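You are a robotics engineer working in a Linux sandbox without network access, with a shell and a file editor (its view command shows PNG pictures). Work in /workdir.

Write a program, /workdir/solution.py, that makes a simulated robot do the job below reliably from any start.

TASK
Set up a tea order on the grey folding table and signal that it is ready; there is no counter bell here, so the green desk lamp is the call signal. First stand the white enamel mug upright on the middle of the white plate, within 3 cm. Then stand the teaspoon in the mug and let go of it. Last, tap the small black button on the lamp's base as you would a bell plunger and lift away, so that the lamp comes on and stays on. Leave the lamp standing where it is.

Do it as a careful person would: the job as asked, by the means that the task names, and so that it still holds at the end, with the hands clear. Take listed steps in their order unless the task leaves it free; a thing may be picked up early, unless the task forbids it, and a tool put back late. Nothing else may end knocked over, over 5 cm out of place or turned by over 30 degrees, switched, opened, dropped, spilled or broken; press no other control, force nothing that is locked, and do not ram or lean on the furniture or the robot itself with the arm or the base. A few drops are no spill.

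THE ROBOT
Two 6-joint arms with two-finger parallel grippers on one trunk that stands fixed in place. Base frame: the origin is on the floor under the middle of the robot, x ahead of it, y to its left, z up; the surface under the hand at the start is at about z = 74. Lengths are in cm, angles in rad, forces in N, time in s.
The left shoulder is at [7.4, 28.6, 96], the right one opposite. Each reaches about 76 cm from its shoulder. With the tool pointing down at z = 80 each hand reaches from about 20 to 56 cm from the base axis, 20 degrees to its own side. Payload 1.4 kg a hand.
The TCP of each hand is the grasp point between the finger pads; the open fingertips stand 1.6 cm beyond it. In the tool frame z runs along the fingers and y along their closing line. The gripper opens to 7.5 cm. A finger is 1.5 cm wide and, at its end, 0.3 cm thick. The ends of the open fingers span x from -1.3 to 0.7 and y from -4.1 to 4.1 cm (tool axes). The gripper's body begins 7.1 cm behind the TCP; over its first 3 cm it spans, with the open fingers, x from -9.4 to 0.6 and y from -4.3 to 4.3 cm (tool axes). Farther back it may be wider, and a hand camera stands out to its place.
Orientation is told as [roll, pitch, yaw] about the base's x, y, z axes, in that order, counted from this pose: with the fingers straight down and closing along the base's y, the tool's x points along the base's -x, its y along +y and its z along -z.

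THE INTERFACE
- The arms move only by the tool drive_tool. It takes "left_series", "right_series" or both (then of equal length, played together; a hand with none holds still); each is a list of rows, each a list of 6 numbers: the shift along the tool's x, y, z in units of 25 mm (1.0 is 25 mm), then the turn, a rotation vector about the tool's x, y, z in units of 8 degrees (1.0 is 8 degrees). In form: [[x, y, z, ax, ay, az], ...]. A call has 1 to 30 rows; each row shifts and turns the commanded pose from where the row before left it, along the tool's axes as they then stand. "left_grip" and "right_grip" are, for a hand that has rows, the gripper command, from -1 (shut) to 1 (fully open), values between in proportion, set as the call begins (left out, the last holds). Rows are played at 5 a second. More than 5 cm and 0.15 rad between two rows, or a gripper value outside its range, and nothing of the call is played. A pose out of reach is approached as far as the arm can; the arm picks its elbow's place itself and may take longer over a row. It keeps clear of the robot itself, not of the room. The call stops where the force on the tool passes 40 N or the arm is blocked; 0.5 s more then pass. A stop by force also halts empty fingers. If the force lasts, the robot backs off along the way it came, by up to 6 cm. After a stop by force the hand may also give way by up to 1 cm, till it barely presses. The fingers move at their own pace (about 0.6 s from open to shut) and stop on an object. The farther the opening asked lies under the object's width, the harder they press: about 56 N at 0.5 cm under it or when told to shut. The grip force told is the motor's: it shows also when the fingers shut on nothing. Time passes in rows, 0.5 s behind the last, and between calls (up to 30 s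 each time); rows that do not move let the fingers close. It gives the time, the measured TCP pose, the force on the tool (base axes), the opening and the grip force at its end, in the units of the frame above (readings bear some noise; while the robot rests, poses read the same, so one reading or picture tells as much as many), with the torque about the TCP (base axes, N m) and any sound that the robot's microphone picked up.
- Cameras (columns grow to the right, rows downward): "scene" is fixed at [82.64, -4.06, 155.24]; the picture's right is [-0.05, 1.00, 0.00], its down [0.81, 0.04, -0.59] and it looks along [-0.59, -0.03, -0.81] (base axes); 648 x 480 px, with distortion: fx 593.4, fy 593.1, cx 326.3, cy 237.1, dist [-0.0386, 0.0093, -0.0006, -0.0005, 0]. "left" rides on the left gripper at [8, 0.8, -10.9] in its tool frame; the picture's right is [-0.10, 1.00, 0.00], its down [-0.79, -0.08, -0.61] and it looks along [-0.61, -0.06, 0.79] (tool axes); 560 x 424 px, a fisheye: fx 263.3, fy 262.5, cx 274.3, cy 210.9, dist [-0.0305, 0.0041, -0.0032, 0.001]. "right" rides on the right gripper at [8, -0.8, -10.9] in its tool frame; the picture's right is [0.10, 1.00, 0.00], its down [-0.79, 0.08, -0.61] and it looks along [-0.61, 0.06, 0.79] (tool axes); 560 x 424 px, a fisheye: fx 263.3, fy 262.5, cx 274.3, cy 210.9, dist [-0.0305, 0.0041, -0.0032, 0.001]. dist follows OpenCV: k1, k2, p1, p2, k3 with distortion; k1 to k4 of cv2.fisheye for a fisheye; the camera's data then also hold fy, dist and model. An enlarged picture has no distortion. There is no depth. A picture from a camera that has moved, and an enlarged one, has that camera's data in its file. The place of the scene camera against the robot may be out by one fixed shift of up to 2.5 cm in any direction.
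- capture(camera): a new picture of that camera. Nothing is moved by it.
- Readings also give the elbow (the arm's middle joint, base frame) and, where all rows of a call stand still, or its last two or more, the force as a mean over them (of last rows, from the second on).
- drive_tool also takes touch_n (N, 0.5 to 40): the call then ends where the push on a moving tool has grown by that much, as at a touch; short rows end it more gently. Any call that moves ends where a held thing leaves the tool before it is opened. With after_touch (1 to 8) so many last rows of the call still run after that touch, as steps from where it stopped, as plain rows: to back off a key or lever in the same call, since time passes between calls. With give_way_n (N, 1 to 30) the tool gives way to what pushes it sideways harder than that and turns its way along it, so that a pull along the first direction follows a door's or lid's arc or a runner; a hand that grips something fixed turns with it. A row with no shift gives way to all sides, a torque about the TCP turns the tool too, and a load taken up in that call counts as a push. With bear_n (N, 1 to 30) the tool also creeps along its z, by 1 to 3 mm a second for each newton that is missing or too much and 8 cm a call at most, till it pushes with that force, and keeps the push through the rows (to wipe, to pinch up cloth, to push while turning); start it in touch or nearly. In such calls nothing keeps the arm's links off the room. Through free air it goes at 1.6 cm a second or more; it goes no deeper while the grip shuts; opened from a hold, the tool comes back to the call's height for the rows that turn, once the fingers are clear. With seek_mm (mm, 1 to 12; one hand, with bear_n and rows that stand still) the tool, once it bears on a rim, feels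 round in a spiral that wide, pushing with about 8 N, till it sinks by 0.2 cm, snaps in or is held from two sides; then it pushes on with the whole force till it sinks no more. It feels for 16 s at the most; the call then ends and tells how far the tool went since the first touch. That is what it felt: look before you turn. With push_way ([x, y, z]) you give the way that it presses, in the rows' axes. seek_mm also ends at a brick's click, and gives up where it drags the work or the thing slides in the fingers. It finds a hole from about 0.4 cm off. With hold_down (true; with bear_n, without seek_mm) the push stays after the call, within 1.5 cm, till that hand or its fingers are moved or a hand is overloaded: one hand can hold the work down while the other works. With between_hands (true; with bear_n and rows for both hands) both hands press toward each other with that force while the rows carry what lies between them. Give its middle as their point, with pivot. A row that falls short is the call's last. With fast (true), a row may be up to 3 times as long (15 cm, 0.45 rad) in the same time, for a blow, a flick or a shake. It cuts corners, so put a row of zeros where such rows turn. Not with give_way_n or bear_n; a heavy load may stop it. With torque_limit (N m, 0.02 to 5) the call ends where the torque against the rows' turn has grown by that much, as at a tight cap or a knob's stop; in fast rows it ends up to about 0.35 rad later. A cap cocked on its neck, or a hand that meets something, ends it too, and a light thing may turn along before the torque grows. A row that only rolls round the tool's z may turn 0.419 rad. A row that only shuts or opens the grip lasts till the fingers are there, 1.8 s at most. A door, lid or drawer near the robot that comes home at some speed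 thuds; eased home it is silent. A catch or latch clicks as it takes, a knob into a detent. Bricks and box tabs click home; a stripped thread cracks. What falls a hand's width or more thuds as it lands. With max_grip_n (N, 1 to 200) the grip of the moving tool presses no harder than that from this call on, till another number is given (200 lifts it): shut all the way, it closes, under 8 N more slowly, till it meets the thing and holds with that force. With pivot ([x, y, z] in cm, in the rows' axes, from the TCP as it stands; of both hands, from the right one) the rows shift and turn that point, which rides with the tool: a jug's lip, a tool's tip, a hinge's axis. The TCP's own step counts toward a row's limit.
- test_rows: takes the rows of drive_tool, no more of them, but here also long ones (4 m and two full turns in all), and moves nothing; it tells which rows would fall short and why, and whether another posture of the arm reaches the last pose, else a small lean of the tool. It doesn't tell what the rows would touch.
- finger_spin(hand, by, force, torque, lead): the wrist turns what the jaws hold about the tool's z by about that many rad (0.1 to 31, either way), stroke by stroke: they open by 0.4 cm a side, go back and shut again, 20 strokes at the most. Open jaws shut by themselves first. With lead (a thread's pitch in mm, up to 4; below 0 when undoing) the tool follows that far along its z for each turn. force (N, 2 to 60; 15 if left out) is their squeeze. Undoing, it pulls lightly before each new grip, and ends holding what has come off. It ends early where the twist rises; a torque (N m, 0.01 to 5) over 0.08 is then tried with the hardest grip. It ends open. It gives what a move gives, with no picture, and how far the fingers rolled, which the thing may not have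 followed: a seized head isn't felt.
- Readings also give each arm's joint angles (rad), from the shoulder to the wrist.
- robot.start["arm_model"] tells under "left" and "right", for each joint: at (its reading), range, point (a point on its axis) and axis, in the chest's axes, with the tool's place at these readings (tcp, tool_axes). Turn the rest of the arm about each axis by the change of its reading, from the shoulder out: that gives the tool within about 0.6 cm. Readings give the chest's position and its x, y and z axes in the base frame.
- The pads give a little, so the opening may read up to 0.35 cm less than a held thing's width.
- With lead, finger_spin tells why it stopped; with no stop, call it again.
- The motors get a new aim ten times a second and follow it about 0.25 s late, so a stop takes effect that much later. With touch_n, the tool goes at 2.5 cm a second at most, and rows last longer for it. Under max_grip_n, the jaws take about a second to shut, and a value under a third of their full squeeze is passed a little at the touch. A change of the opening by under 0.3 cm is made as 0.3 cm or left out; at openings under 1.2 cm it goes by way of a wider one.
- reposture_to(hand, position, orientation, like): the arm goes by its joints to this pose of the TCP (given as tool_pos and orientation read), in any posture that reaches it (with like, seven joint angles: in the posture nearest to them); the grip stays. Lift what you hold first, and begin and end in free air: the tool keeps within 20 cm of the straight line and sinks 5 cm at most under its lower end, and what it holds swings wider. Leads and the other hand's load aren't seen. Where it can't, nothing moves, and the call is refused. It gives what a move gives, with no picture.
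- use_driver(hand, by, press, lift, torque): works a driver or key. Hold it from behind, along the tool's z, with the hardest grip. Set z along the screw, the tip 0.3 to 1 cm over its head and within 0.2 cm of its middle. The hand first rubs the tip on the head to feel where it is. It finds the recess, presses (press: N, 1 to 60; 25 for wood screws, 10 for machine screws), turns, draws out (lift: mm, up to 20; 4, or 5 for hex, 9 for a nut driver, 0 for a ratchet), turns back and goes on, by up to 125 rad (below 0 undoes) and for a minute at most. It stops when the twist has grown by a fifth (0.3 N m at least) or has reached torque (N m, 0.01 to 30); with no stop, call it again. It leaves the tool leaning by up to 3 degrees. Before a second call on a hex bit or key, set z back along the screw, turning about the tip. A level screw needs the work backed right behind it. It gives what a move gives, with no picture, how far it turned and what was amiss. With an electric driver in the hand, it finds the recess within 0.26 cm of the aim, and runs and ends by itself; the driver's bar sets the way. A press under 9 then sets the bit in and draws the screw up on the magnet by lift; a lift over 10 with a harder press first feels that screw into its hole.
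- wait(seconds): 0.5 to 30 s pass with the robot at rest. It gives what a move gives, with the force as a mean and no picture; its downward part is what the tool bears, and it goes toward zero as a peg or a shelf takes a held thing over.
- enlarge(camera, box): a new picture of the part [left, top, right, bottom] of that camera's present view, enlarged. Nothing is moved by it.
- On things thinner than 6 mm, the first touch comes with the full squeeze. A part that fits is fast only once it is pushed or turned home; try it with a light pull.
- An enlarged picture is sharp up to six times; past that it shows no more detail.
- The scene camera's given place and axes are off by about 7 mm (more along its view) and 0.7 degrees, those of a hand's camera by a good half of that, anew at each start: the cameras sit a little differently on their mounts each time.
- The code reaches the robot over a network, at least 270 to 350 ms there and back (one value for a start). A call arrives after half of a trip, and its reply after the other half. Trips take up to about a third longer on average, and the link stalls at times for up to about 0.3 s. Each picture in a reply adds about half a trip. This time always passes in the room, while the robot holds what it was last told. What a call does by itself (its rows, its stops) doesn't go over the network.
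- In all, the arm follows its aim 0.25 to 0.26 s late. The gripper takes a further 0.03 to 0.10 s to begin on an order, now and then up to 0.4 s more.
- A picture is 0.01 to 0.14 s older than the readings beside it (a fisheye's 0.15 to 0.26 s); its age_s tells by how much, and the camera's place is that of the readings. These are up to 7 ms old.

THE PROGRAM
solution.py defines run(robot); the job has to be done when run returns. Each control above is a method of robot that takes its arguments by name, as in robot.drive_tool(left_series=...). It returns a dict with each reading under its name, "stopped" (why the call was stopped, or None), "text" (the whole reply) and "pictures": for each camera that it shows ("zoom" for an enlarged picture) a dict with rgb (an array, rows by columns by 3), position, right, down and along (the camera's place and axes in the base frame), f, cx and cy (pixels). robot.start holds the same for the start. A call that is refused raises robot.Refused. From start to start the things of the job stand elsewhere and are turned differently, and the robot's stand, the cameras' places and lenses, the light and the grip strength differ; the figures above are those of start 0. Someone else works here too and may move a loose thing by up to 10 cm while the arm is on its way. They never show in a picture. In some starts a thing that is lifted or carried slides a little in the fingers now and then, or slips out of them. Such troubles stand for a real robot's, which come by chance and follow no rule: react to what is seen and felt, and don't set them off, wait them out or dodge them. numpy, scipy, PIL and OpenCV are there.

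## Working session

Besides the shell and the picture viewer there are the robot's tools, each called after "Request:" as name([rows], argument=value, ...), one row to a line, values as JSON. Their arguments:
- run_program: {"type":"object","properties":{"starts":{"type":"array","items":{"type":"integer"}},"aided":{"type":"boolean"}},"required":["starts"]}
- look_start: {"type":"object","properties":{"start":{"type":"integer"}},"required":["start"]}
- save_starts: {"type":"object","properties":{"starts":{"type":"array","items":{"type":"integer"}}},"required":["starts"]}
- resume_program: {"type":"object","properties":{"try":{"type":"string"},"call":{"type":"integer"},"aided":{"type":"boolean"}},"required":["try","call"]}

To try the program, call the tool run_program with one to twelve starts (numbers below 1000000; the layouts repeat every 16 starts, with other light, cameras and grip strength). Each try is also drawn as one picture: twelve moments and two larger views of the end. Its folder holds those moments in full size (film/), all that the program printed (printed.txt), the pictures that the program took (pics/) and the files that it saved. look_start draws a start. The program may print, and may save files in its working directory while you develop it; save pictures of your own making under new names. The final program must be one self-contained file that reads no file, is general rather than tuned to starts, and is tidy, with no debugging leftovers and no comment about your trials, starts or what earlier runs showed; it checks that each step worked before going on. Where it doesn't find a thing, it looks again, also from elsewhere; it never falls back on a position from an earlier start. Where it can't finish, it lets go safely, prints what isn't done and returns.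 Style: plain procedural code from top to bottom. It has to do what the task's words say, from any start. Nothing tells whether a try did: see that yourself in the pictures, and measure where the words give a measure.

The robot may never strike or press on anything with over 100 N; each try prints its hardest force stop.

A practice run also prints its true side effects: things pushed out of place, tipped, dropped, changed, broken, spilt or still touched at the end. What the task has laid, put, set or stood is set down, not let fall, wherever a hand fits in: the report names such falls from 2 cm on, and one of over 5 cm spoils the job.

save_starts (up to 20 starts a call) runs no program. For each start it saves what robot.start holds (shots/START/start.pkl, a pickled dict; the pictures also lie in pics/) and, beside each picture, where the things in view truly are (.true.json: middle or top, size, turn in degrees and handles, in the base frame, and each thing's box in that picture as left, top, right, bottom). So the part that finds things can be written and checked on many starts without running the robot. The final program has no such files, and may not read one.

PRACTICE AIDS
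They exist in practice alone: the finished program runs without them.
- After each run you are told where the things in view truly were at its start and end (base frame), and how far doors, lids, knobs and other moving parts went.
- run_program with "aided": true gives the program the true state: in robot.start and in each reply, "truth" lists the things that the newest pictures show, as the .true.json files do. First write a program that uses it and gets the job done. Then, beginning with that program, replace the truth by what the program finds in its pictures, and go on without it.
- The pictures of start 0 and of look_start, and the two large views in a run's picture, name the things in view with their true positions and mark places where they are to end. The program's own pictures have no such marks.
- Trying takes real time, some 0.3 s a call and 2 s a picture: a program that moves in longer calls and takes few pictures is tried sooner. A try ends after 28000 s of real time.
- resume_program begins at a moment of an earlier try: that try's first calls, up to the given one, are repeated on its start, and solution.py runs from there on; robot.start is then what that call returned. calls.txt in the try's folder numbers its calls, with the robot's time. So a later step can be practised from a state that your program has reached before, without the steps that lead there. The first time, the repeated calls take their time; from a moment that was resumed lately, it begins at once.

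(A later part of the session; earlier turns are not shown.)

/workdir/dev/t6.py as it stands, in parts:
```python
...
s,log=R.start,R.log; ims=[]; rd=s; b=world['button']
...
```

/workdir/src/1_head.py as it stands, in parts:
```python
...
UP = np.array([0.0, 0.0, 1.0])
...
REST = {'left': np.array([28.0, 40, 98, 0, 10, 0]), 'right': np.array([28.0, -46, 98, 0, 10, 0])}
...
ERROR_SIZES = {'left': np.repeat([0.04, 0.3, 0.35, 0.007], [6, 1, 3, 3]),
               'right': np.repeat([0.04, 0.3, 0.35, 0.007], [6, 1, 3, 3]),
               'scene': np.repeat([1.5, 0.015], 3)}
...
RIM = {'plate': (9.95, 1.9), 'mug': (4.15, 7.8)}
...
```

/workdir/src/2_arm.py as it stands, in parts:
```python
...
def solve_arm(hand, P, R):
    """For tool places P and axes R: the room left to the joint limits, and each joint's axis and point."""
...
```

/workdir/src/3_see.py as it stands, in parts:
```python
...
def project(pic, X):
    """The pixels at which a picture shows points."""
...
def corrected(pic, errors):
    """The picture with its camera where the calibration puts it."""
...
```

```bash
cd /workdir; cat > dev/c3.py <<'E'
from load import *
D=pickle.load(open('dev/sights.pkl','rb'))
def torque(pic,com_tool):
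    P,R=pic['tool']; _,ax,pt=solve_arm(pic['camera'],P[None],R[None]); ax,pt=ax[0],pt[0]
    com=[(pt[1]+pt[2])/2,(pt[2]+pt[3])/2,pt[4],P+R@com_tool]; m=[1.2,1.0,0.5,0.9]
    q=np.radians(0)
    return np.array([sum(mm*np.cross(c-pt[j],-UP)@ax[j] for c,mm,k in zip(com,m,[1,2,3,5]) if k>=j) for j in range(6)])*0.0981
NU={'plate':(0.06,0.0),'mug':(0.13,-0.1),'button':(0,-0.3)}
def fit(i,h,com,cs,ls,soft=0.05):
    S,names,tr,err=D[i]
    V=[s for s in S if s[0]['camera']==h]; TQ=[torque(s[0],com) for s in V]
    def res(x):
        e=x[:13]*ERROR_SIZES[h]; out=[]; M=x[25:].reshape(3,2)
        for (pic,mark,pts,px,ac),tq in zip(V,TQ):
            ee=e.copy(); ee[:6]+=x[13:19]*cs*tq+x[19:25]*ls*np.tanh(tq/soft)
            p=corrected(pic,{h:ee})
            if mark is None: X=p['hand'][0]+pts@p['hand'][1].T
            else:
                k=names[mark]; X=pts.copy(); X[:,2]+=NU[k][1]
                if k!='button': X[:,:2]*=1+NU[k][0]/RIM[k][0]
                X=X+np.r_[tr[k]+M[mark],0]
            out.append(((project(p,X)-px)*ac).sum(1))
        return np.concatenate(out+[0.5*x[:25],0.5*x[25:]/0.08])
    return least_squares(res,np.r_[err[h]/ERROR_SIZES[h],np.zeros(18)],loss='cauchy',f_scale=.7,ftol=1e-4)
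C=np.array([0,.004,.004,.015,.03,.05]); L=np.array([0,0,0,.006,.006,.006])
for name,com,cs,ls in (('none',[-3.3,0,-11],0*C,0*L),('comp',[-3.3,0,-11],C,0*L),('lash',[-3.3,0,-11],C*[0,1,1,0,0,0],L),('both',[-3.3,0,-11],C,L)):
    F=[fit(i,h,com,cs,ls) for i in D for h in REST]; print(name,[round(f.cost) for f in F])
    if name in('comp','both'):
        for f in F: print(f.x[:7].round(1),f.x[7:13].round(1),(f.x[14:19]*cs[1:]*1000).round(0),(f.x[22:25]*ls[3:]*1000).round(0))
E
python3 dev/c3.py
```

```text
none [39, 52, 26, 40, 30, 48, 34, 54]
comp [34, 42, 22, 35, 21, 44, 29, 45]
[-0.1 -0.3  0.7  1.3  0.5 -1.7 -0.4] [-1.7  1.1  2.   0.2  0.2  0.1] [ 1. -3. 14. 11. -2.] [ 0. -0.  0.]
[ 0.3 -0.5  0.6 -0.7 -0.8  0.   0.9] [ 0.4 -1.   0.5  0.3 -0.3 -0.3] [ 2. -0.  7. 52. -2.] [-0.  0. -0.]
[-0.3 -0.3  0.5  0.4  0.6 -0.2 -0.2] [ 0.   0.3 -1.3 -0.7 -0.5 -1.2] [  1.  -1.   7.  12. -10.] [-0. -0.  0.]
[ 0.4 -0.5  0.3 -1.   0.5 -0.8 -0.4] [ 0.4 -0.5 -0.7  0.3 -0.7  0.3] [ 1. -1.  4. 20. -6.] [-0.  0. -0.]
[-0.2 -0.9  1.  -1.6 -0.4  0.8  0.3] [ 0.8  0.2  0.  -0.6 -2.  -0.5] [ 2. -2.  1. 28. -5.] [-0.  0.  0.]
[-0.  -0.4  0.3 -0.5  0.1 -0.1  0.2] [ 1.6 -0.6  0.1  0.1 -1.5  0.4] [ 1. -0.  2. 18. -2.] [-0.  0. -0.]
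[ 0.2 -0.7  0.7 -1.2 -0.7 -0.3 -0.1] [-0.6 -0.1  0.5  0.2 -0.1 -0.4] [ 2. -1.  5. 13. -1.] [ 0. -0. -0.]
[ 0.2 -0.5  1.1 -0.8 -0.2 -0.2  1.2] [ 0.7 -1.2 -1.4 -0.5 -0.1 -1. ] [ 1. -1. -4. 38.  5.] [ 0. -0. -0.]
lash [35, 46, 20, 33, 22, 42, 29, 40]
both [33, 42, 20, 32, 21, 42, 29, 40]
[-0.1 -0.2  0.6  1.3  0.5 -1.7 -0.5] [-1.6  1.1  1.9  0.2  0.1  0. ] [ 1. -2.  9.  9. -0.] [ 2.  0. -0.]
[ 0.3 -0.5  0.6 -0.7 -0.8  0.   0.9] [ 0.4 -1.   0.5  0.3 -0.2 -0.3] [ 2. -0.  8. 50. -2.] [-1.  0. -0.]
[-0.3 -0.4  0.4  0.5  0.5 -0.3 -0.5] [-0.   0.3 -1.3 -0.6 -0.3 -1. ] [ 1. -0. -2.  1. -7.] [ 3.  1. -2.]
[ 0.3 -0.5  0.4 -1.1  0.4 -0.8 -0.1] [ 0.4 -0.4 -0.7  0.5 -0.7  0.3] [ 1. -1.  5.  0. -6.] [ 0.  5. -2.]
[-0.2 -0.9  1.  -1.5 -0.4  0.8  0.3] [ 0.8  0.3 -0.  -0.6 -1.9 -0.3] [ 2. -2. -1. 48. -5.] [ 1. -2. -1.]
[ 0.  -0.5  0.6 -0.5  0.  -0.1  0.3] [ 1.5 -0.6  0.1  0.1 -1.4  0.5] [ 1. -1.  1. -1. -5.] [ 2.  5. -1.]
[ 0.2 -0.7  0.7 -1.2 -0.7 -0.3 -0.1] [-0.6 -0.1  0.5  0.1 -0.  -0.5] [ 2. -1.  8.  1. -2.] [-1.  1. -1.]
[-0.  -0.4  0.8 -0.7 -0.2 -0.2  1.5] [ 0.6 -1.2 -1.3 -0.6 -0.1 -1.4] [ 1. -1.  1. -7.  3.] [1. 7. 1.]
```

```bash
cd /workdir && wc -l src/* dev/* && cat src/1_head.py src/2_arm.py
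```

```text
   149 src/1_head.py
    79 src/2_arm.py
   298 src/3_see.py
    57 src/4_calib.py
   148 src/5_move.py
   116 src/6_survey.py
   191 src/7_mug.py
   146 src/8_spoon.py
    43 src/9_lamp.py
    12 src/9_zrun.py
    19 dev/a_calib.py
    15 dev/a_calib2.py
    30 dev/a_calib3.py
    78 dev/arm.py
    45 dev/base.py
     7 dev/build.py
    20 dev/c1.py
    28 dev/c2.py
    29 dev/c3.py
    11 dev/kin.py
    42 dev/load.py
     3 dev/mk.sh
    13 dev/motion.py
    30 dev/p_calib.py
    19 dev/p_close.py
    18 dev/p_tap.py
     9 dev/p_touch.py
   115 dev/rings.py
     3 dev/scene_fix.pkl
  1874 dev/sights.pkl
     9 dev/t0.py
    21 dev/t1.py
     6 dev/t2.py
    14 dev/t3.py
     7 dev/t4.py
     9 dev/t5.py
    19 dev/t6.py
    44 dev/tail.py
    32 dev/util.py
  3808 total
"""Tea order: mug onto the plate, teaspoon into the mug, then tap the lamp on.

Lengths are in cm. A pose is [x, y, z, heading, pitch, roll] with angles in degrees;
a positive pitch leans the fingers toward the heading.
"""
from itertools import compress

import cv2
import numpy as np
from scipy.optimize import least_squares
from scipy.spatial.distance import cdist
from scipy.spatial.transform import Rotation

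UP = np.array([0.0, 0.0, 1.0])
TABLE = 74.0

# The robot.
OTHER = {'left': 'right', 'right': 'left'}
SHOULDER = {'left': np.array([6.0, 30.0, 96.0]), 'right': np.array([6.0, -30.0, 96.0])}
TOOL_DOWN = np.diag([-1.0, 1.0, -1.0])
UPPER_ARM, FOREARM, WRIST_LINK = 26.4, 25.22, 7.38
WRIST_TO_TCP = np.array([4.33, 0.0, 16.7])
JOINT_MIN = np.array([-2.5, -1.5, 0.24, -1.536, -1.536, -2.059])
JOINT_MAX = np.array([2.5, 2.0, 3.054, 1.536, 1.536, 2.059])
CAMERA_IN_TOOL = np.array([8.0, 0.0, -10.9])
CLEAR_OF_FINGERS = np.array([-0.31, 0.0, 0.95])
FARTHEST = 66.0
FINGERTIP = np.array([0.1, 0.0, 1.55])
FINGERTIP_EDGE = np.array([0.4, 0.0, 1.5])
MARGIN = 3.0
FULL_OPENING = 7.5
STILL = [0.0] * 6
REST = {'left': np.array([28.0, 40, 98, 0, 10, 0]), 'right': np.array([28.0, -46, 98, 0, 10, 0])}
# Poses from which each hand's camera takes in the table.
LOOKOUTS = {'right': [(32, -22, 96, 0, 8, 0), (40, -26, 94, 55, 15, 0), (40, -2, 97, -45, 10, 0), (30, -12, 92, 15, 28, 0)],
            'left': [(33, 16, 96, -10, 0, 0), (40, 20, 92, 10, 10, 0), (35, -6, 97, 30, 15, 0), (38, 14, 95, -55, 18, 0)]}
# Likely sizes of what is calibrated. An arm: six joint offsets, its height, the shift and turn of its camera.
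ERROR_SIZES = {'left': np.repeat([0.04, 0.3, 0.35, 0.007], [6, 1, 3, 3]),
               'right': np.repeat([0.04, 0.3, 0.35, 0.007], [6, 1, 3, 3]),
               'scene': np.repeat([1.5, 0.015], 3)}
# Balls (x, y from the pad, z, radius) that fill one finger, tip first.
FINGER = [(-0.3, 0.15, 1.0, 0.6), (0.1, 0.4, -1.0, 0.6), (-1.2, 0.4, -1.0, 0.6), (0.0, 0.9, -3.0, 0.8),
          (-2.4, 0.7, -3.0, 0.7), (-0.2, 1.7, -5.0, 0.9), (-4.5, 0.9, -5.0, 0.8), (-0.2, 2.6, -6.8, 0.9),
          (-4.5, 1.6, -6.8, 0.9), (-8.4, 1.1, -6.6, 0.9)]
FINGER_END_BALLS = 10
# Balls (x, y, z, radius) that fill the gripper's body, its motor and the camera on its bracket.
PALM = [(x, y, -8.4, 1.4) for x in (-8.3, -4.4, -0.5) for y in (-3.2, 0.0, 3.2)] + [
    (-8.3, 0, -11.0, 1.8), (-4.3, 0, -12.0, 3.2), (-4.3, 0, -15.5, 3.2),
    (2.0, 0, -13.0, 1.0), (5.0, 0, -12.4, 1.0), (8.6, 0, -11.7, 2.2)]

# The things: radius and height above the table of the rim by which each is seen.
RIM = {'plate': (9.95, 1.9), 'mug': (4.15, 7.8)}
LEAST_SHARE = {'plate': 0.45, 'mug': 0.6}
PLATE_FLOOR = 0.7
MUG_FLOOR = 0.5
MUG_FOOT = 3.7
SPOON_GRIP = -3.2
SPOON_OPENING = 3.0
SPOON_DIP = 10.5
MUG_OPENING = 3.6
CARRY_HEIGHT = 3.0
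HANDLE_COST = 1.0
# Points (from the mug's axis, below its rim) along the outer part of its handle.
HANDLE = np.array([(5.4, 0.7), (6.2, 0.9), (6.9, 1.5), (7.3, 2.5), (7.1, 3.5), (6.5, 4.4)])
# The lamp in its own frame, as cones (from, to, radius, radius): foot, stem and neck, shade.
LAMP_FOOT = ((0, 0, 0), (0, 0, 2.2), 8.8, 8.3)
LAMP_NECK = [((0, 5.4, 0), (0, 5.4, 14), 1.2, 1.0), ((0, 5.6, 13.5), (0.8, 0.3, 20.8), 1.0, 1.0),
             ((0.8, 0.5, 20.6), (2.2, -4.6, 24.6), 1.0, 1.0)]
LAMP_SHADE = [((2.3, -4.6, 29.2), (3.2, -8.2, 24.6), 2.5, 2.8), ((3.2, -8.2, 24.6), (3.7, -10.2, 22.0), 3.0, 4.4),
              ((3.7, -10.2, 22.0), (4.6, -13.5, 17.7), 4.4, 5.3)]
BUTTON_ON_LAMP = np.array([-5.0, 2.0, 2.5])
BUTTON_TOP = 3.0
# The teaspoon as it lies, from its middle toward the bowl: (place, height, half width).
SPOON = np.array([(-6.6, 0.15, 0.45), (-5.5, 0.2, 0.48), (-4.5, 0.3, 0.45), (-3.5, 0.45, 0.4), (-2.5, 0.6, 0.35),
                  (-1.5, 0.8, 0.3), (-0.5, 0.95, 0.25), (0.5, 1.15, 0.2), (1.5, 1.25, 0.2),
                  (3.2, 0.9, 1.1), (4.0, 0.8, 1.4), (4.8, 0.8, 1.45), (5.6, 0.8, 1.3), (6.3, 0.8, 0.95)])
BEYOND_SPOON = np.array([(-8.2, 0.1, 0.6), (-7.5, 0.1, 0.5), (7.5, 0.8, 0.6), (8.2, 0.8, 0.8)])
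SPOON_HALF = 7.0
SPOON_MIDDLE = 0.7


class Setback(Exception):
    """A step did not go as planned."""


# ---------------------------------------------------------------- geometry

def turn(vector):
    return cv2.Rodrigues(np.asarray(vector, float))[0]


def unit(v):
    return v / np.linalg.norm(v, axis=-1, keepdims=True)


def level(degrees):
    """Level unit vectors with these headings."""
    a = np.radians(degrees)
    return np.stack([np.cos(a), np.sin(a), np.zeros_like(a)], -1)


def heading_of(v):
    return np.degrees(np.arctan2(v[..., 1], v[..., 0]))


def wrap(degrees):
    return (degrees + 180.0) % 360.0 - 180.0


def grid(*ranges):
    """Every combination of the ranges, one to a row."""
    return np.stack(np.meshgrid(*ranges, indexing='ij'), -1).reshape(-1, len(ranges)).astype(float)


def axes_of(poses):
    angles = np.asarray(poses, float)[..., [5, 4, 3]] * [1, -1, 1]
    return Rotation.from_euler('xyz', angles, degrees=True).as_matrix() @ TOOL_DOWN


def pose_of(P, R):
    roll, pitch, yaw = Rotation.from_matrix(R @ TOOL_DOWN).as_euler('xyz', degrees=True)
    return np.r_[P, yaw, -pitch, roll]


def read_pose(reading, hand):
    roll, pitch, yaw = np.degrees(reading[hand + '_orientation'])
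    return np.r_[reading[hand + '_tool_pos'], yaw, -pitch, roll]


def poses_with(point_in_tool, place, heading, pitch):
    """The poses that bring a point of the tool to a place."""
    heading, pitch = np.broadcast_arrays(np.asarray(heading, float), pitch)
    angles = np.stack([heading, pitch, np.zeros_like(heading)], -1)
    R = axes_of(np.concatenate([angles, angles], -1))
    return np.concatenate([place - np.einsum('...ij,...j->...i', R, point_in_tool), angles], -1)


def shifted(poses, by):
    poses = np.array(poses, float)
    poses[..., :3] += by
    return poses


def between(a, b, step=2.5, degrees=6.0):
    """Poses from just after a up to b."""
    n = np.ceil(max(np.linalg.norm(b[:3] - a[:3]) / step, np.linalg.norm(b[3:] - a[3:]) / degrees, 1))
    return np.linspace(a, b, int(n) + 1)[1:]


# ---------------------------------------------------------------- the arm and what it must keep clear of

def solve_arm(hand, P, R):
    """For tool places P and axes R: the room left to the joint limits, and each joint's axis and point."""
    root = SHOULDER[hand]
    wrist, z = P - R @ WRIST_TO_TCP, R[:, :, 2]
    swing = heading_of(wrist - root)
    out, side = level(swing), level(swing + 90)
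    lean = np.arctan2((z * out).sum(1), -z[:, 2])
    along = np.sin(lean)[:, None] * out - np.cos(lean)[:, None] * UP
    front = np.cross(along, side)
    shoulder, knuckle = root + 2.0 * out, wrist - WRIST_LINK * along
    r, h = ((knuckle - shoulder) * out).sum(1), knuckle[:, 2] - root[2]
    bend = np.arccos(np.clip((r * r + h * h - UPPER_ARM ** 2 - FOREARM ** 2) / (2 * UPPER_ARM * FOREARM), -1, 1))
    lift = np.arctan2(r, h) - np.arctan2(FOREARM * np.sin(bend), UPPER_ARM + FOREARM * np.cos(bend))
    elbow = shoulder + UPPER_ARM * (np.sin(lift)[:, None] * out + np.cos(lift)[:, None] * UP)
    q = np.c_[np.radians(swing), lift, bend + 0.24, np.pi - lean - lift - bend - 0.24,
              np.arcsin(np.clip((z * side).sum(1), -1, 1)),
              np.arctan2(-(R[:, :, 1] * front).sum(1), -(R[:, :, 0] * front).sum(1))]
    room = np.minimum(q - JOINT_MIN, JOINT_MAX - q)
    room[:, 2] = np.minimum(room[:, 2], (UPPER_ARM + FOREARM - np.hypot(r, h)) / 10)
    return (room.min(1), np.stack([UP + 0 * out, side, side, side, front, z], 1),
            np.stack([root + 0 * out, shoulder, elbow, knuckle, wrist, wrist], 1))


def joint_levers(hand, P, R):
    """How an offset in each joint, and one in the arm's height, shifts and turns the tool."""
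    _, axes, points = solve_arm(hand, P, R)
    levers = np.concatenate([np.cross(axes, P[:, None] - points), axes], 2)
    return np.concatenate([levers, np.broadcast_to([0, 0, 1, 0, 0, 0], (len(P), 1, 6))], 1)


def arm_balls(hand, poses, opening, load=()):
    """Balls that fill the hand, its load and the forearm at each pose, their radii, and the joints' room."""
    P, R = poses[:, :3], axes_of(poses)
    room, axes, points = solve_arm(hand, P, R)
    own = np.array([*load, *[(x, s * (opening / 2 + y), z, r) for x, y, z, r in FINGER for s in (-1, 1)], *PALM])
    links = [points[:, 2] + t * (points[:, 3] - points[:, 2]) for t in np.linspace(0, 1, 6)]
    links += [points[:, 4], points[:, 4] + 4.0 * axes[:, 4]]
    X = np.concatenate([P[:, None] + np.einsum('nij,bj->nbi', R, own[:, :3]), np.stack(links, 1)], 1)
    return X, np.r_[own[:, 3], np.full(len(links), 4.2)], room


def cone_gap(X, a, b, radius_a, radius_b):
    """How far points lie outside a solid cone with flat ends."""
    a, b = np.asarray(a, float), np.asarray(b, float)
    length = np.linalg.norm(b - a)
    s = (X - a) @ (b - a) / length
    radius = radius_a + (radius_b - radius_a) * np.clip(s / length, 0, 1)
    off, end = np.sqrt(np.maximum(((X - a) ** 2).sum(-1) - s * s, 0)) - radius, np.maximum(-s, s - length)
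    return np.hypot(np.maximum(off, 0), np.maximum(end, 0)) + np.minimum(np.maximum(off, end), 0)


def lamp_point(lamp, point):
    """A point of the lamp's own frame in the base frame; lamp is [x, y, heading]."""
    return np.array([lamp[0], lamp[1], TABLE]) + np.asarray(point) @ turn(np.radians(lamp[2]) * UP).T


def gaps_to_things(X, world):
    """The distance of points from each thing that is known."""
    gaps = {'table': X[..., 2] - TABLE,
            'trunk': np.hypot(np.maximum(X[..., 0] - 17.0, 0), np.maximum(X[..., 2] - 86.0, 0))}
    if 'plate' in world:
        gaps['plate'] = cone_gap(X, world['plate'] - 2 * UP, world['plate'], 10.0, 10.0)
    if 'mug' in world:
        mug = world['mug']
        gaps['mug'] = cone_gap(X, mug - 8 * UP, mug + 0.2 * UP, 4.1, 4.3)
        if 'handle' in world:
            loop, across = mug + 5.2 * level(world['handle']) - 3 * UP, 0.7 * level(world['handle'] + 90)
            gaps['handle'] = cone_gap(X, loop - across, loop + across, 2.4, 2.4)
        if 'spoon stands' in world:
            gaps['spoon'] = cone_gap(X, mug, mug + 4.5 * UP, 4.5, 6.5)
    if 'lamp' in world:
        L = (X - lamp_point(world['lamp'], (0, 0, 0))) @ turn(np.radians(world['lamp'][2]) * UP)
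        gaps['foot'] = cone_gap(L, *LAMP_FOOT)
        gaps['lamp'] = np.min([cone_gap(L, *part) for part in LAMP_NECK + LAMP_SHADE], 0) - 1.0
    return gaps
```

```bash
cd /workdir && cat src/3_see.py src/4_calib.py
```

```text
# ---------------------------------------------------------------- pictures

def project(pic, X):
    """The pixels at which a picture shows points."""
    x, y, z = np.moveaxis((X - pic['position']) @ pic['axes'].T, -1, 0)
    k = pic['dist']
    if pic['model'] == 'fisheye':
        r = np.hypot(x, y) + 1e-9
        angle = np.arctan2(r, z)
        a2 = np.minimum(angle * angle, 2.0)
        scale = angle * (1 + a2 * (k[0] + a2 * (k[1] + a2 * (k[2] + a2 * k[3])))) / r
        u, v = x * scale, y * scale
    else:
        u, v = x / np.maximum(z, 1.0), y / np.maximum(z, 1.0)
        r2 = np.minimum(u * u + v * v, 2.0)
        scale = 1 + r2 * (k[0] + r2 * (k[1] + r2 * k[4]))
        u, v = (u * scale + 2 * k[2] * u * v + k[3] * (r2 + 2 * u * u),
                v * scale + 2 * k[3] * u * v + k[2] * (r2 + 2 * v * v))
    return np.stack([pic['f'] * u + pic['cx'], pic['fy'] * v + pic['cy']], -1)


def prepare(raw, camera, reading):
    """A picture with its maps of brightness, warmth and greenness, placed as the robot tells."""
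    log = np.log(cv2.GaussianBlur(raw['rgb'].astype(np.float32), (0, 0), 0.7) + 8)
    red, green, blue = log[..., 0], log[..., 1], log[..., 2]
    pic = {'camera': camera, 'f': raw['f'], 'fy': raw.get('fy', raw['f']), 'cx': raw['cx'], 'cy': raw['cy'],
           'model': raw.get('model'), 'dist': raw.get('dist', np.zeros(5)),
           'position': np.array(raw['position'], float), 'axes': np.array([raw['right'], raw['down'], raw['along']]),
           'maps': np.dstack([log.mean(2), red - blue, green - (red + blue) / 2])}
    pic['told'], pic['light'] = (pic['position'], pic['axes']), np.percentile(pic['maps'][..., 0], 85)
    if camera != 'scene':
        pose = read_pose(reading, camera)
        pic['tool'], pic['opening'] = (pose[:3], axes_of(pose)), reading[camera + '_opening']
        pic['levers'] = joint_levers(camera, pose[None, :3], axes_of(pose[None]))[0]
    return pic


def corrected(pic, errors):
    """The picture with its camera where the calibration puts it."""
    position, axes = pic['told']
    error = errors[pic['camera']]
    if pic['camera'] == 'scene':
        return dict(pic, position=position + error[:3], axes=axes @ turn(error[3:]).T)
    P, R = pic['tool']
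    off = error[:7] @ pic['levers']
    spin = turn(off[3:])
    return dict(pic, position=P + off[:3] + spin @ (position + R @ error[7:10] - P),
                axes=axes @ (spin @ turn(R @ error[10:])).T, hand=(P + off[:3], spin @ R))


def at_pixels(image, px):
    """Values of an image at any array of pixels."""
    n = px[..., 0].size
    flat = np.resize(px.astype(np.float32), (n // 1024 + 1, 1024, 2))
    values = cv2.remap(image, flat, None, cv2.INTER_LINEAR, borderMode=cv2.BORDER_REPLICATE)
    return values.reshape((-1,) + image.shape[2:])[:n].reshape(px.shape[:-1] + image.shape[2:])


def in_view(pic, px):
    return ((px > 3) & (px < np.array(pic['maps'].shape[1::-1]) - 4)).all(-1)


def top_view(pic, centre, half, cell):
    """The maps resampled on a level square, with x along the rows and y along the columns."""
    steps = np.arange(-half, half + 1) * cell
    X = (grid(steps, steps, [0]) + centre).reshape(len(steps), len(steps), 3)
    return at_pixels(pic['maps'], project(pic, X)), X


def pixels_per_cm(pic, X):
    return pic['f'] / np.linalg.norm(X - pic['position'], axis=-1)


# ---------------------------------------------------------------- the rims of plate and mug

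def vote_for_rim(pic, kind, centre, reach):
    """The place within reach of centre where a level rim of this kind fits the picture best."""
    radius, cell = RIM[kind][0], 0.35
    slack = 0.12 * radius
    half, pad = int(reach / cell), int((radius + slack) / cell) + 4
    view, X = top_view(pic, centre, half + pad, cell)
    votes = np.zeros((2 * half + 1, 2 * half + 1))
    for u in level(np.arange(0, 360, 11.25)):
        gap = max(0.45, 2.2 / np.linalg.norm(project(pic, centre + u) - project(pic, centre))) / cell
        inner, outer = (cv2.warpAffine(view, np.array([[1, 0, s * gap * u[1]], [0, 1, s * gap * u[0]]]),
                                       view.shape[:2], borderMode=cv2.BORDER_REPLICATE) for s in (1, -1))
        if kind == 'mug':
            edge = (np.minimum(inner[..., 0], outer[..., 0]) - view[..., 0]) / 0.3
            edge = np.minimum(edge, 1) * np.clip((inner[..., 1] - view[..., 1]) / 0.05, 0, 1)
        else:
            step = inner - outer
            edge = np.minimum(step[..., 1] / 0.1, step[..., 0] / 0.1 + 1) * (step[..., 1] < 0.3)
        edge = np.clip(edge, 0, 1) * (np.abs(inner[..., 2]) < 0.15)
        best = 0
        for off in np.arange(-slack, slack + 0.01, 0.3):
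            i, j = np.round(pad + u[:2] * (radius + off) / cell).astype(int)
            best = np.maximum(best, edge[i:i + len(votes), j:j + len(votes)] * (1 - 0.25 * abs(off) / slack))
        votes += best
    i, j = np.unravel_index(votes.argmax(), votes.shape)
    return X[pad + i, pad + j]


def rim_points(kind, rim):
    """Points round a rim, which is given as its centre and its turn about x and y."""
    return rim[:3] + RIM[kind][0] * level(np.arange(0, 360, 5)) @ turn([rim[3], rim[4], 0]).T


def rim_edges(pic, kind, rim, span):
    """Search across an expected rim: which of its points show an edge, at which pixel, and the way across."""
    X = rim_points(kind, rim)
    px = project(pic, X)
    across = unit((np.roll(px, -1, 0) - np.roll(px, 1, 0))[:, ::-1] * [1, -1] + 1e-9)
    across *= np.sign(((px - px.mean(0)) * across).sum())
    scale = pixels_per_cm(pic, X)[:, None]
    width = np.maximum(0.4 * scale, 2.2)
    steps = np.linspace(-1, 1, 61) * np.maximum(span * scale, 2.5)

    def beside(off):
        return at_pixels(pic['maps'], px[:, None] + (steps + off)[..., None] * across[:, None])

    inner, middle, outer = beside(-width), beside(0), beside(width)
    if kind == 'mug':
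        edge = (np.minimum(inner, outer) - middle)[..., 0] / 0.4
        edge *= np.maximum(inner, outer)[..., 1] > middle[..., 1] + 0.02
    else:
        step = beside(-1.3) - beside(1.3)
        edge = np.minimum(step[..., 0], 1.0) / 0.4 + step[..., 1] / 0.15
        edge *= (np.abs(inner[..., 2]) < 0.15) & ((inner - outer)[..., 0] > -0.15)
    top = edge.max(1)
    near = np.abs(steps - np.take_along_axis(steps, edge.argmax(1)[:, None], 1)) < width
    weight = np.clip(edge - 0.6 * top[:, None], 0, None) * near
    px = px + across * ((weight * steps).sum(1) / (weight.sum(1) + 1e-9))[:, None]
    which = np.flatnonzero((top > 0.3) & in_view(pic, px))
    return which, px[which], across[which]


def fit_rim(pics, kind, rim, leeway):
    """Fit a rim to pictures, starting from rim and straying from it by about leeway.

    Gives the rim, the share of it that each picture shows, and the edges found in each.
    """
    expected, radius = np.array(rim, float), RIM[kind][0]
    for span in (0.5 + 0.1 * radius, 0.3 + 0.06 * radius, 0.5, 0.35):
        edges = [rim_edges(pic, kind, rim, span) for pic in pics]

        def misfits(rim):
            X = rim_points(kind, rim)
            return [((project(pic, X[which]) - px) * across).sum(1) for pic, (which, px, across) in zip(pics, edges)]

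        rim = least_squares(lambda r: np.concatenate(misfits(r) + [(r - expected) / leeway]), rim,
                            loss='cauchy', f_scale=2 * span, max_nfev=20).x
    near = [np.abs(m) < max(0.8, 0.1 * pixels_per_cm(pic, rim[:3])) for pic, m in zip(pics, misfits(rim))]
    edges = [tuple(part[good] for part in edge) for edge, good in zip(edges, near)]
    return rim, np.array([good.sum() / 72 for good in near]), edges


def standing_rim(kind, place):
    return np.array([place[0], place[1], TABLE + RIM[kind][1], 0.0, 0.0])


# ---------------------------------------------------------------- the lamp and its button

def lamp_surface():
    """Points just inside the green surfaces of the lamp, in its own frame."""
    ring = level(np.arange(0, 360, 30))
    points = [8.3 * ring + 0.9 * UP, 8.3 * level(np.arange(15, 360, 30)) + 0.9 * UP, 4.0 * ring[::2] + 2 * UP]
    for a, b, _, radius in LAMP_SHADE:
        axis = unit(np.subtract(b, a))
        u = unit(np.cross(axis, UP))
        points.append(b - 0.4 * axis + (radius - 0.4) * ring[:, :2] @ [u, np.cross(axis, u)])
    return np.vstack(points + [LAMP_SHADE[0][0]])


def find_lamp(pics):
    """The lamp's [x, y, heading] that puts most of its surface on green, or None."""
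    surface = lamp_surface()
    greens = [((pic['maps'][..., 2] > 0.2) & (pic['maps'][..., 1] > 0.25)).astype(np.float32) for pic in pics]
    tries = grid(np.arange(25, 85, 3.0), np.arange(-45, 45, 3.0), np.arange(-180, 180, 30))
    for step in (3.0, 1.2, 0.5, 0.2):
        c, s = level(tries[:, 2, None])[..., 0], level(tries[:, 2, None])[..., 1]
        X = np.stack([tries[:, :1] + c * surface[:, 0] - s * surface[:, 1],
                      tries[:, 1:2] + s * surface[:, 0] + c * surface[:, 1], TABLE + surface[:, 2] + 0 * c], -1)
        shares = []
        for pic, green in zip(pics, greens):
            px = project(pic, X)
            soft = cv2.GaussianBlur(green, (0, 0), 0.5 * step * pixels_per_cm(pic, X.mean((0, 1))))
            shares.append((at_pixels(soft, px) * in_view(pic, px)).mean(1))
        best = np.sum(shares, 0).argmax()
        lamp = tries[best]
        around = np.linspace(-1.2, 1.2, 7) * step
        tries = lamp + grid(around, around, 7 * around)
    return lamp if np.max(shares, 0)[best] > 0.3 else None


def find_button(pic, near, reach):
    """Where the picture shows a dark spot of the button's size ringed by green, or None."""
    cell = 0.08
    view, X = top_view(pic, near, int(reach / cell), cell)
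    green = view[..., 2] > 0.25
    if green.mean() < 0.1:
        return None
    dull = (view[..., 2] < 0.5 * np.median(view[..., 2][green])).astype(np.uint8)
    count, labels, stats, _ = cv2.connectedComponentsWithStats(dull)
    for k in range(1, count):
        left, top, width, height, area = stats[k]
        inside = min(left, top) > 0 and max(left + width, top + height) < len(view)
        if inside and 1.5 < area * cell ** 2 < 6.5 and max(width, height) * cell < 4.0:
            if np.median(view[..., 0][labels == k]) < np.median(view[..., 0][green]):
                return X[labels == k].mean(0)
    return None


# ---------------------------------------------------------------- the mug's handle and the teaspoon

def stands_out(pic, *points):
    """How the first points differ from both of the others (zero where they do not show), and the others' brightness."""
    px = [project(pic, X) for X in points]
    on, a, b = (at_pixels(pic['maps'], p) for p in px)
    apart = on - np.clip(on, np.minimum(a, b), np.maximum(a, b))
    shows = in_view(pic, px[1]) & in_view(pic, px[2]) & (on[..., 2] < 0.3)
    return apart * shows[..., None], np.concatenate([a[..., 0], b[..., 0]], -1)


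def find_handle(pics, mug):
    """The heading of the mug's handle, and how clearly it shows."""
    headings = np.arange(-180, 180, 3.0)
    X = mug + HANDLE[:, :1] * level(headings)[:, None] - HANDLE[:, 1:] * UP
    across = 1.2 * level(headings + 90)[:, None]
    score = 0
    for pic in pics:
        apart, _ = stands_out(pic, X, X + across, X - across)
        score += np.clip(apart[..., 0] / 0.25 + apart[..., 1] / 0.1, 0, 1).mean(1)
    score = sum(np.roll(score, k) for k in range(-2, 3)) / 5
    return headings[score.argmax()], score.max()


def spoon_scores(pics, centres, along, face):
    """How well spoons with these middles, directions and upper sides show in each picture."""
    place, height, half_width = np.vstack([SPOON, BEYOND_SPOON]).T
    spine = centres[:, None] + place[:, None] * along[:, None] + (height[:, None] - SPOON_MIDDLE) * face[:, None]
    beyond = np.abs(place) > SPOON_HALF
    bowl, handle = (place > 2) & ~beyond, (place < 2) & ~beyond
    scores = []
    for pic in pics:
        across = unit(np.cross(spine - pic['position'], along[:, None]))
        facing = np.abs((across * np.cross(face, along)[:, None]).sum(-1))
        width = (half_width * np.maximum(facing, 0.3))[..., None]
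        side = (width + np.maximum(0.3, 2.5 / pixels_per_cm(pic, spine))[..., None]) * across
        on = spine + np.array([-0.6, 0, 0.6])[:, None, None, None] * width * across
        apart, beside = stands_out(pic, on, spine + side, spine - side)
        clear = np.clip(np.abs(apart[..., 0]) / 0.5 + np.maximum(apart[..., 1], 0) / 0.15, 0, 1)
        ends = 1 - 0.7 * clear[..., beyond].max(0).mean(1)
        uneven = np.abs(beside - np.median(beside, 1, keepdims=True)).mean(1)
        plain = np.clip((beside.mean(1) - pic['light'] + 1.2) / 0.5, 0, 1) / (1 + (uneven / 0.3) ** 2)
        scores.append(np.sqrt(clear[..., bowl].mean((0, 2)) * clear[..., handle].mean((0, 2))) * ends * plain)
    return np.array(scores)


def bowl_places(pics, centre, reach, count):
    """The places on the table where the pictures show small spots unlike their surroundings."""
    cell, spots = 0.4, 0
    for pic in pics:
        view, X = top_view(pic, centre, int(reach / cell) + 12, cell)
        grey = np.clip(view[..., 0] * 40, 0, 255).astype(np.uint8)
        odd = np.minimum(cv2.absdiff(grey, cv2.medianBlur(grey, 19)) / 20.0, 1)
        spot = cv2.GaussianBlur(odd, (0, 0), 2.0) - 1.5 * cv2.GaussianBlur(odd, (0, 0), 7.0)
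        light = np.clip((cv2.blur(view[..., 0], (17, 17)) - pic['light'] + 1.2) / 0.6, 0, 1)
        spots += np.maximum(spot, 0) * light * in_view(pic, project(pic, X)) * (cv2.blur(view[..., 2], (9, 9)) < 0.2)
    spots, X = spots[12:-12, 12:-12], X[12:-12, 12:-12]
    peaks = (spots == cv2.dilate(spots, np.ones((9, 9)))) & (X[..., 0] < FARTHEST)
    return X[peaks][np.argsort(-spots[peaks])[:count]]


def lying_spoon_scores(pics, spoons):
    """Scores for lying spoons, each given as [x, y, z, heading toward the bowl]."""
    return spoon_scores(pics, spoons[:, :3], level(spoons[:, 3]), UP + 0 * spoons[:, :3])


def refine_spoon(pics, spoon):
    for step in (0.5, 0.25, 0.12):
        around = np.arange(-2, 3) * step
        tries = grid(1.5 * around, around, 7 * around)
        spoons = spoon + np.c_[tries[:, :1] * level(spoon[3]) + tries[:, 1:2] * level(spoon[3] + 90), tries[:, 2]]
        scores = lying_spoon_scores(pics, spoons)
        best = (scores ** 2).sum(0).argmax()
        spoon = spoons[best]
    return spoon, scores[:, best]


def find_spoon(pics, centre, reach):
    """The lying spoon within reach of centre that fits best, and how well each picture shows it."""
    found = []
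    for bowl in bowl_places(pics, centre, reach, 10):
        tries = grid([-0.6, 0, 0.6], [-0.6, 0, 0.6], [0], np.arange(-180, 180, 4))
        spoons = np.c_[bowl + tries[:, :3] - 4.7 * level(tries[:, 3]), tries[:, 3]]
        spoon = spoons[(lying_spoon_scores(pics, spoons) ** 2).sum(0).argmax()]
        found += [refine_spoon(pics, spoon), refine_spoon(pics, spoon + [0, 0, 0, 180])]
    return max(found, key=lambda f: (f[1] ** 2).sum())
# ---------------------------------------------------------------- calibration
# A sight is a picture with points of a landmark (or of the hand itself), the pixels at which they show,
# and the direction in which each pixel counts.

def add_sight(job, pic, mark, points, pixels, across):
    job['sights'].append((dict(pic, maps=None), mark, points, pixels, across))


def add_point_sight(job, pic, mark, point, pixel):
    add_sight(job, pic, mark, np.array([point, point]), np.array([pixel, pixel]), np.eye(2))


def add_rim_sight(job, pic, mark, kind, edges):
    which, pixels, across = (part[::3] for part in edges)
    add_sight(job, pic, mark, rim_points(kind, standing_rim(kind, (0, 0)))[which], pixels, 0.6 * across)


def add_fingertip_sights(job, pic):
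    """Sight the tips of open fingers, where they stand dark against something light."""
    P, R = pic['tool']
    for side in (-1, 1):
        tip = np.array([0.5, side * (pic['opening'] / 2 + 0.25), 1.5])
        u, v = project(corrected(pic, {pic['camera']: np.zeros(13)}), P + R @ tip).astype(int)
        patch = pic['maps'][v - 26:v + 50, u - 30:u + 31, 0]
        dark, light = np.percentile(patch[-12:], 15), np.median(patch[:16])
        finger = cv2.morphologyEx((patch < (dark + light) / 2).astype(np.uint8), cv2.MORPH_OPEN, np.ones((3, 3)))
        labels = cv2.connectedComponents(finger)[1]
        k = np.bincount(labels[-1], finger[-1]).argmax()
        rows, columns = np.nonzero(labels == k)
        end = rows <= rows.min() + 2
        if light - dark > 0.4 and k > 0 and rows.min() > 0 and end.sum() <= 24:
            add_point_sight(job, pic, None, tip, (u - 30 + columns[end].mean(), v - 26 + rows.min()))


def calibrate(job, loss='cauchy'):
    """Adjust the errors of arms and cameras, and the landmarks' places, so that all sights agree."""
    sizes = np.concatenate(list(ERROR_SIZES.values()))

    def unpack(x):
        return dict(zip(ERROR_SIZES, np.split(x[:len(sizes)] * sizes, [13, 26]))), x[len(sizes):].reshape(-1, 2)

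    def misfits(x):
        errors, marks = unpack(x)
        parts = [0.5 * x[:len(sizes)].repeat(4), (marks - job['marks']).ravel() / 20]
        for pic, mark, points, pixels, across in job['sights']:
            pic = corrected(pic, errors)
            X = pic['hand'][0] + points @ pic['hand'][1].T if mark is None else points + np.r_[marks[mark], 0]
            parts.append(((project(pic, X) - pixels) * across).sum(1))
        return np.concatenate(parts)

    x = np.r_[np.concatenate(list(job['errors'].values())) / sizes, job['marks'].ravel()]
    job['errors'], job['marks'] = unpack(least_squares(misfits, x, loss=loss, f_scale=1.5, ftol=1e-3, max_nfev=25).x)


def new_mark(job, place):
    job['marks'] = np.vstack([job['marks'], place[:2]])
    return len(job['marks']) - 1
```

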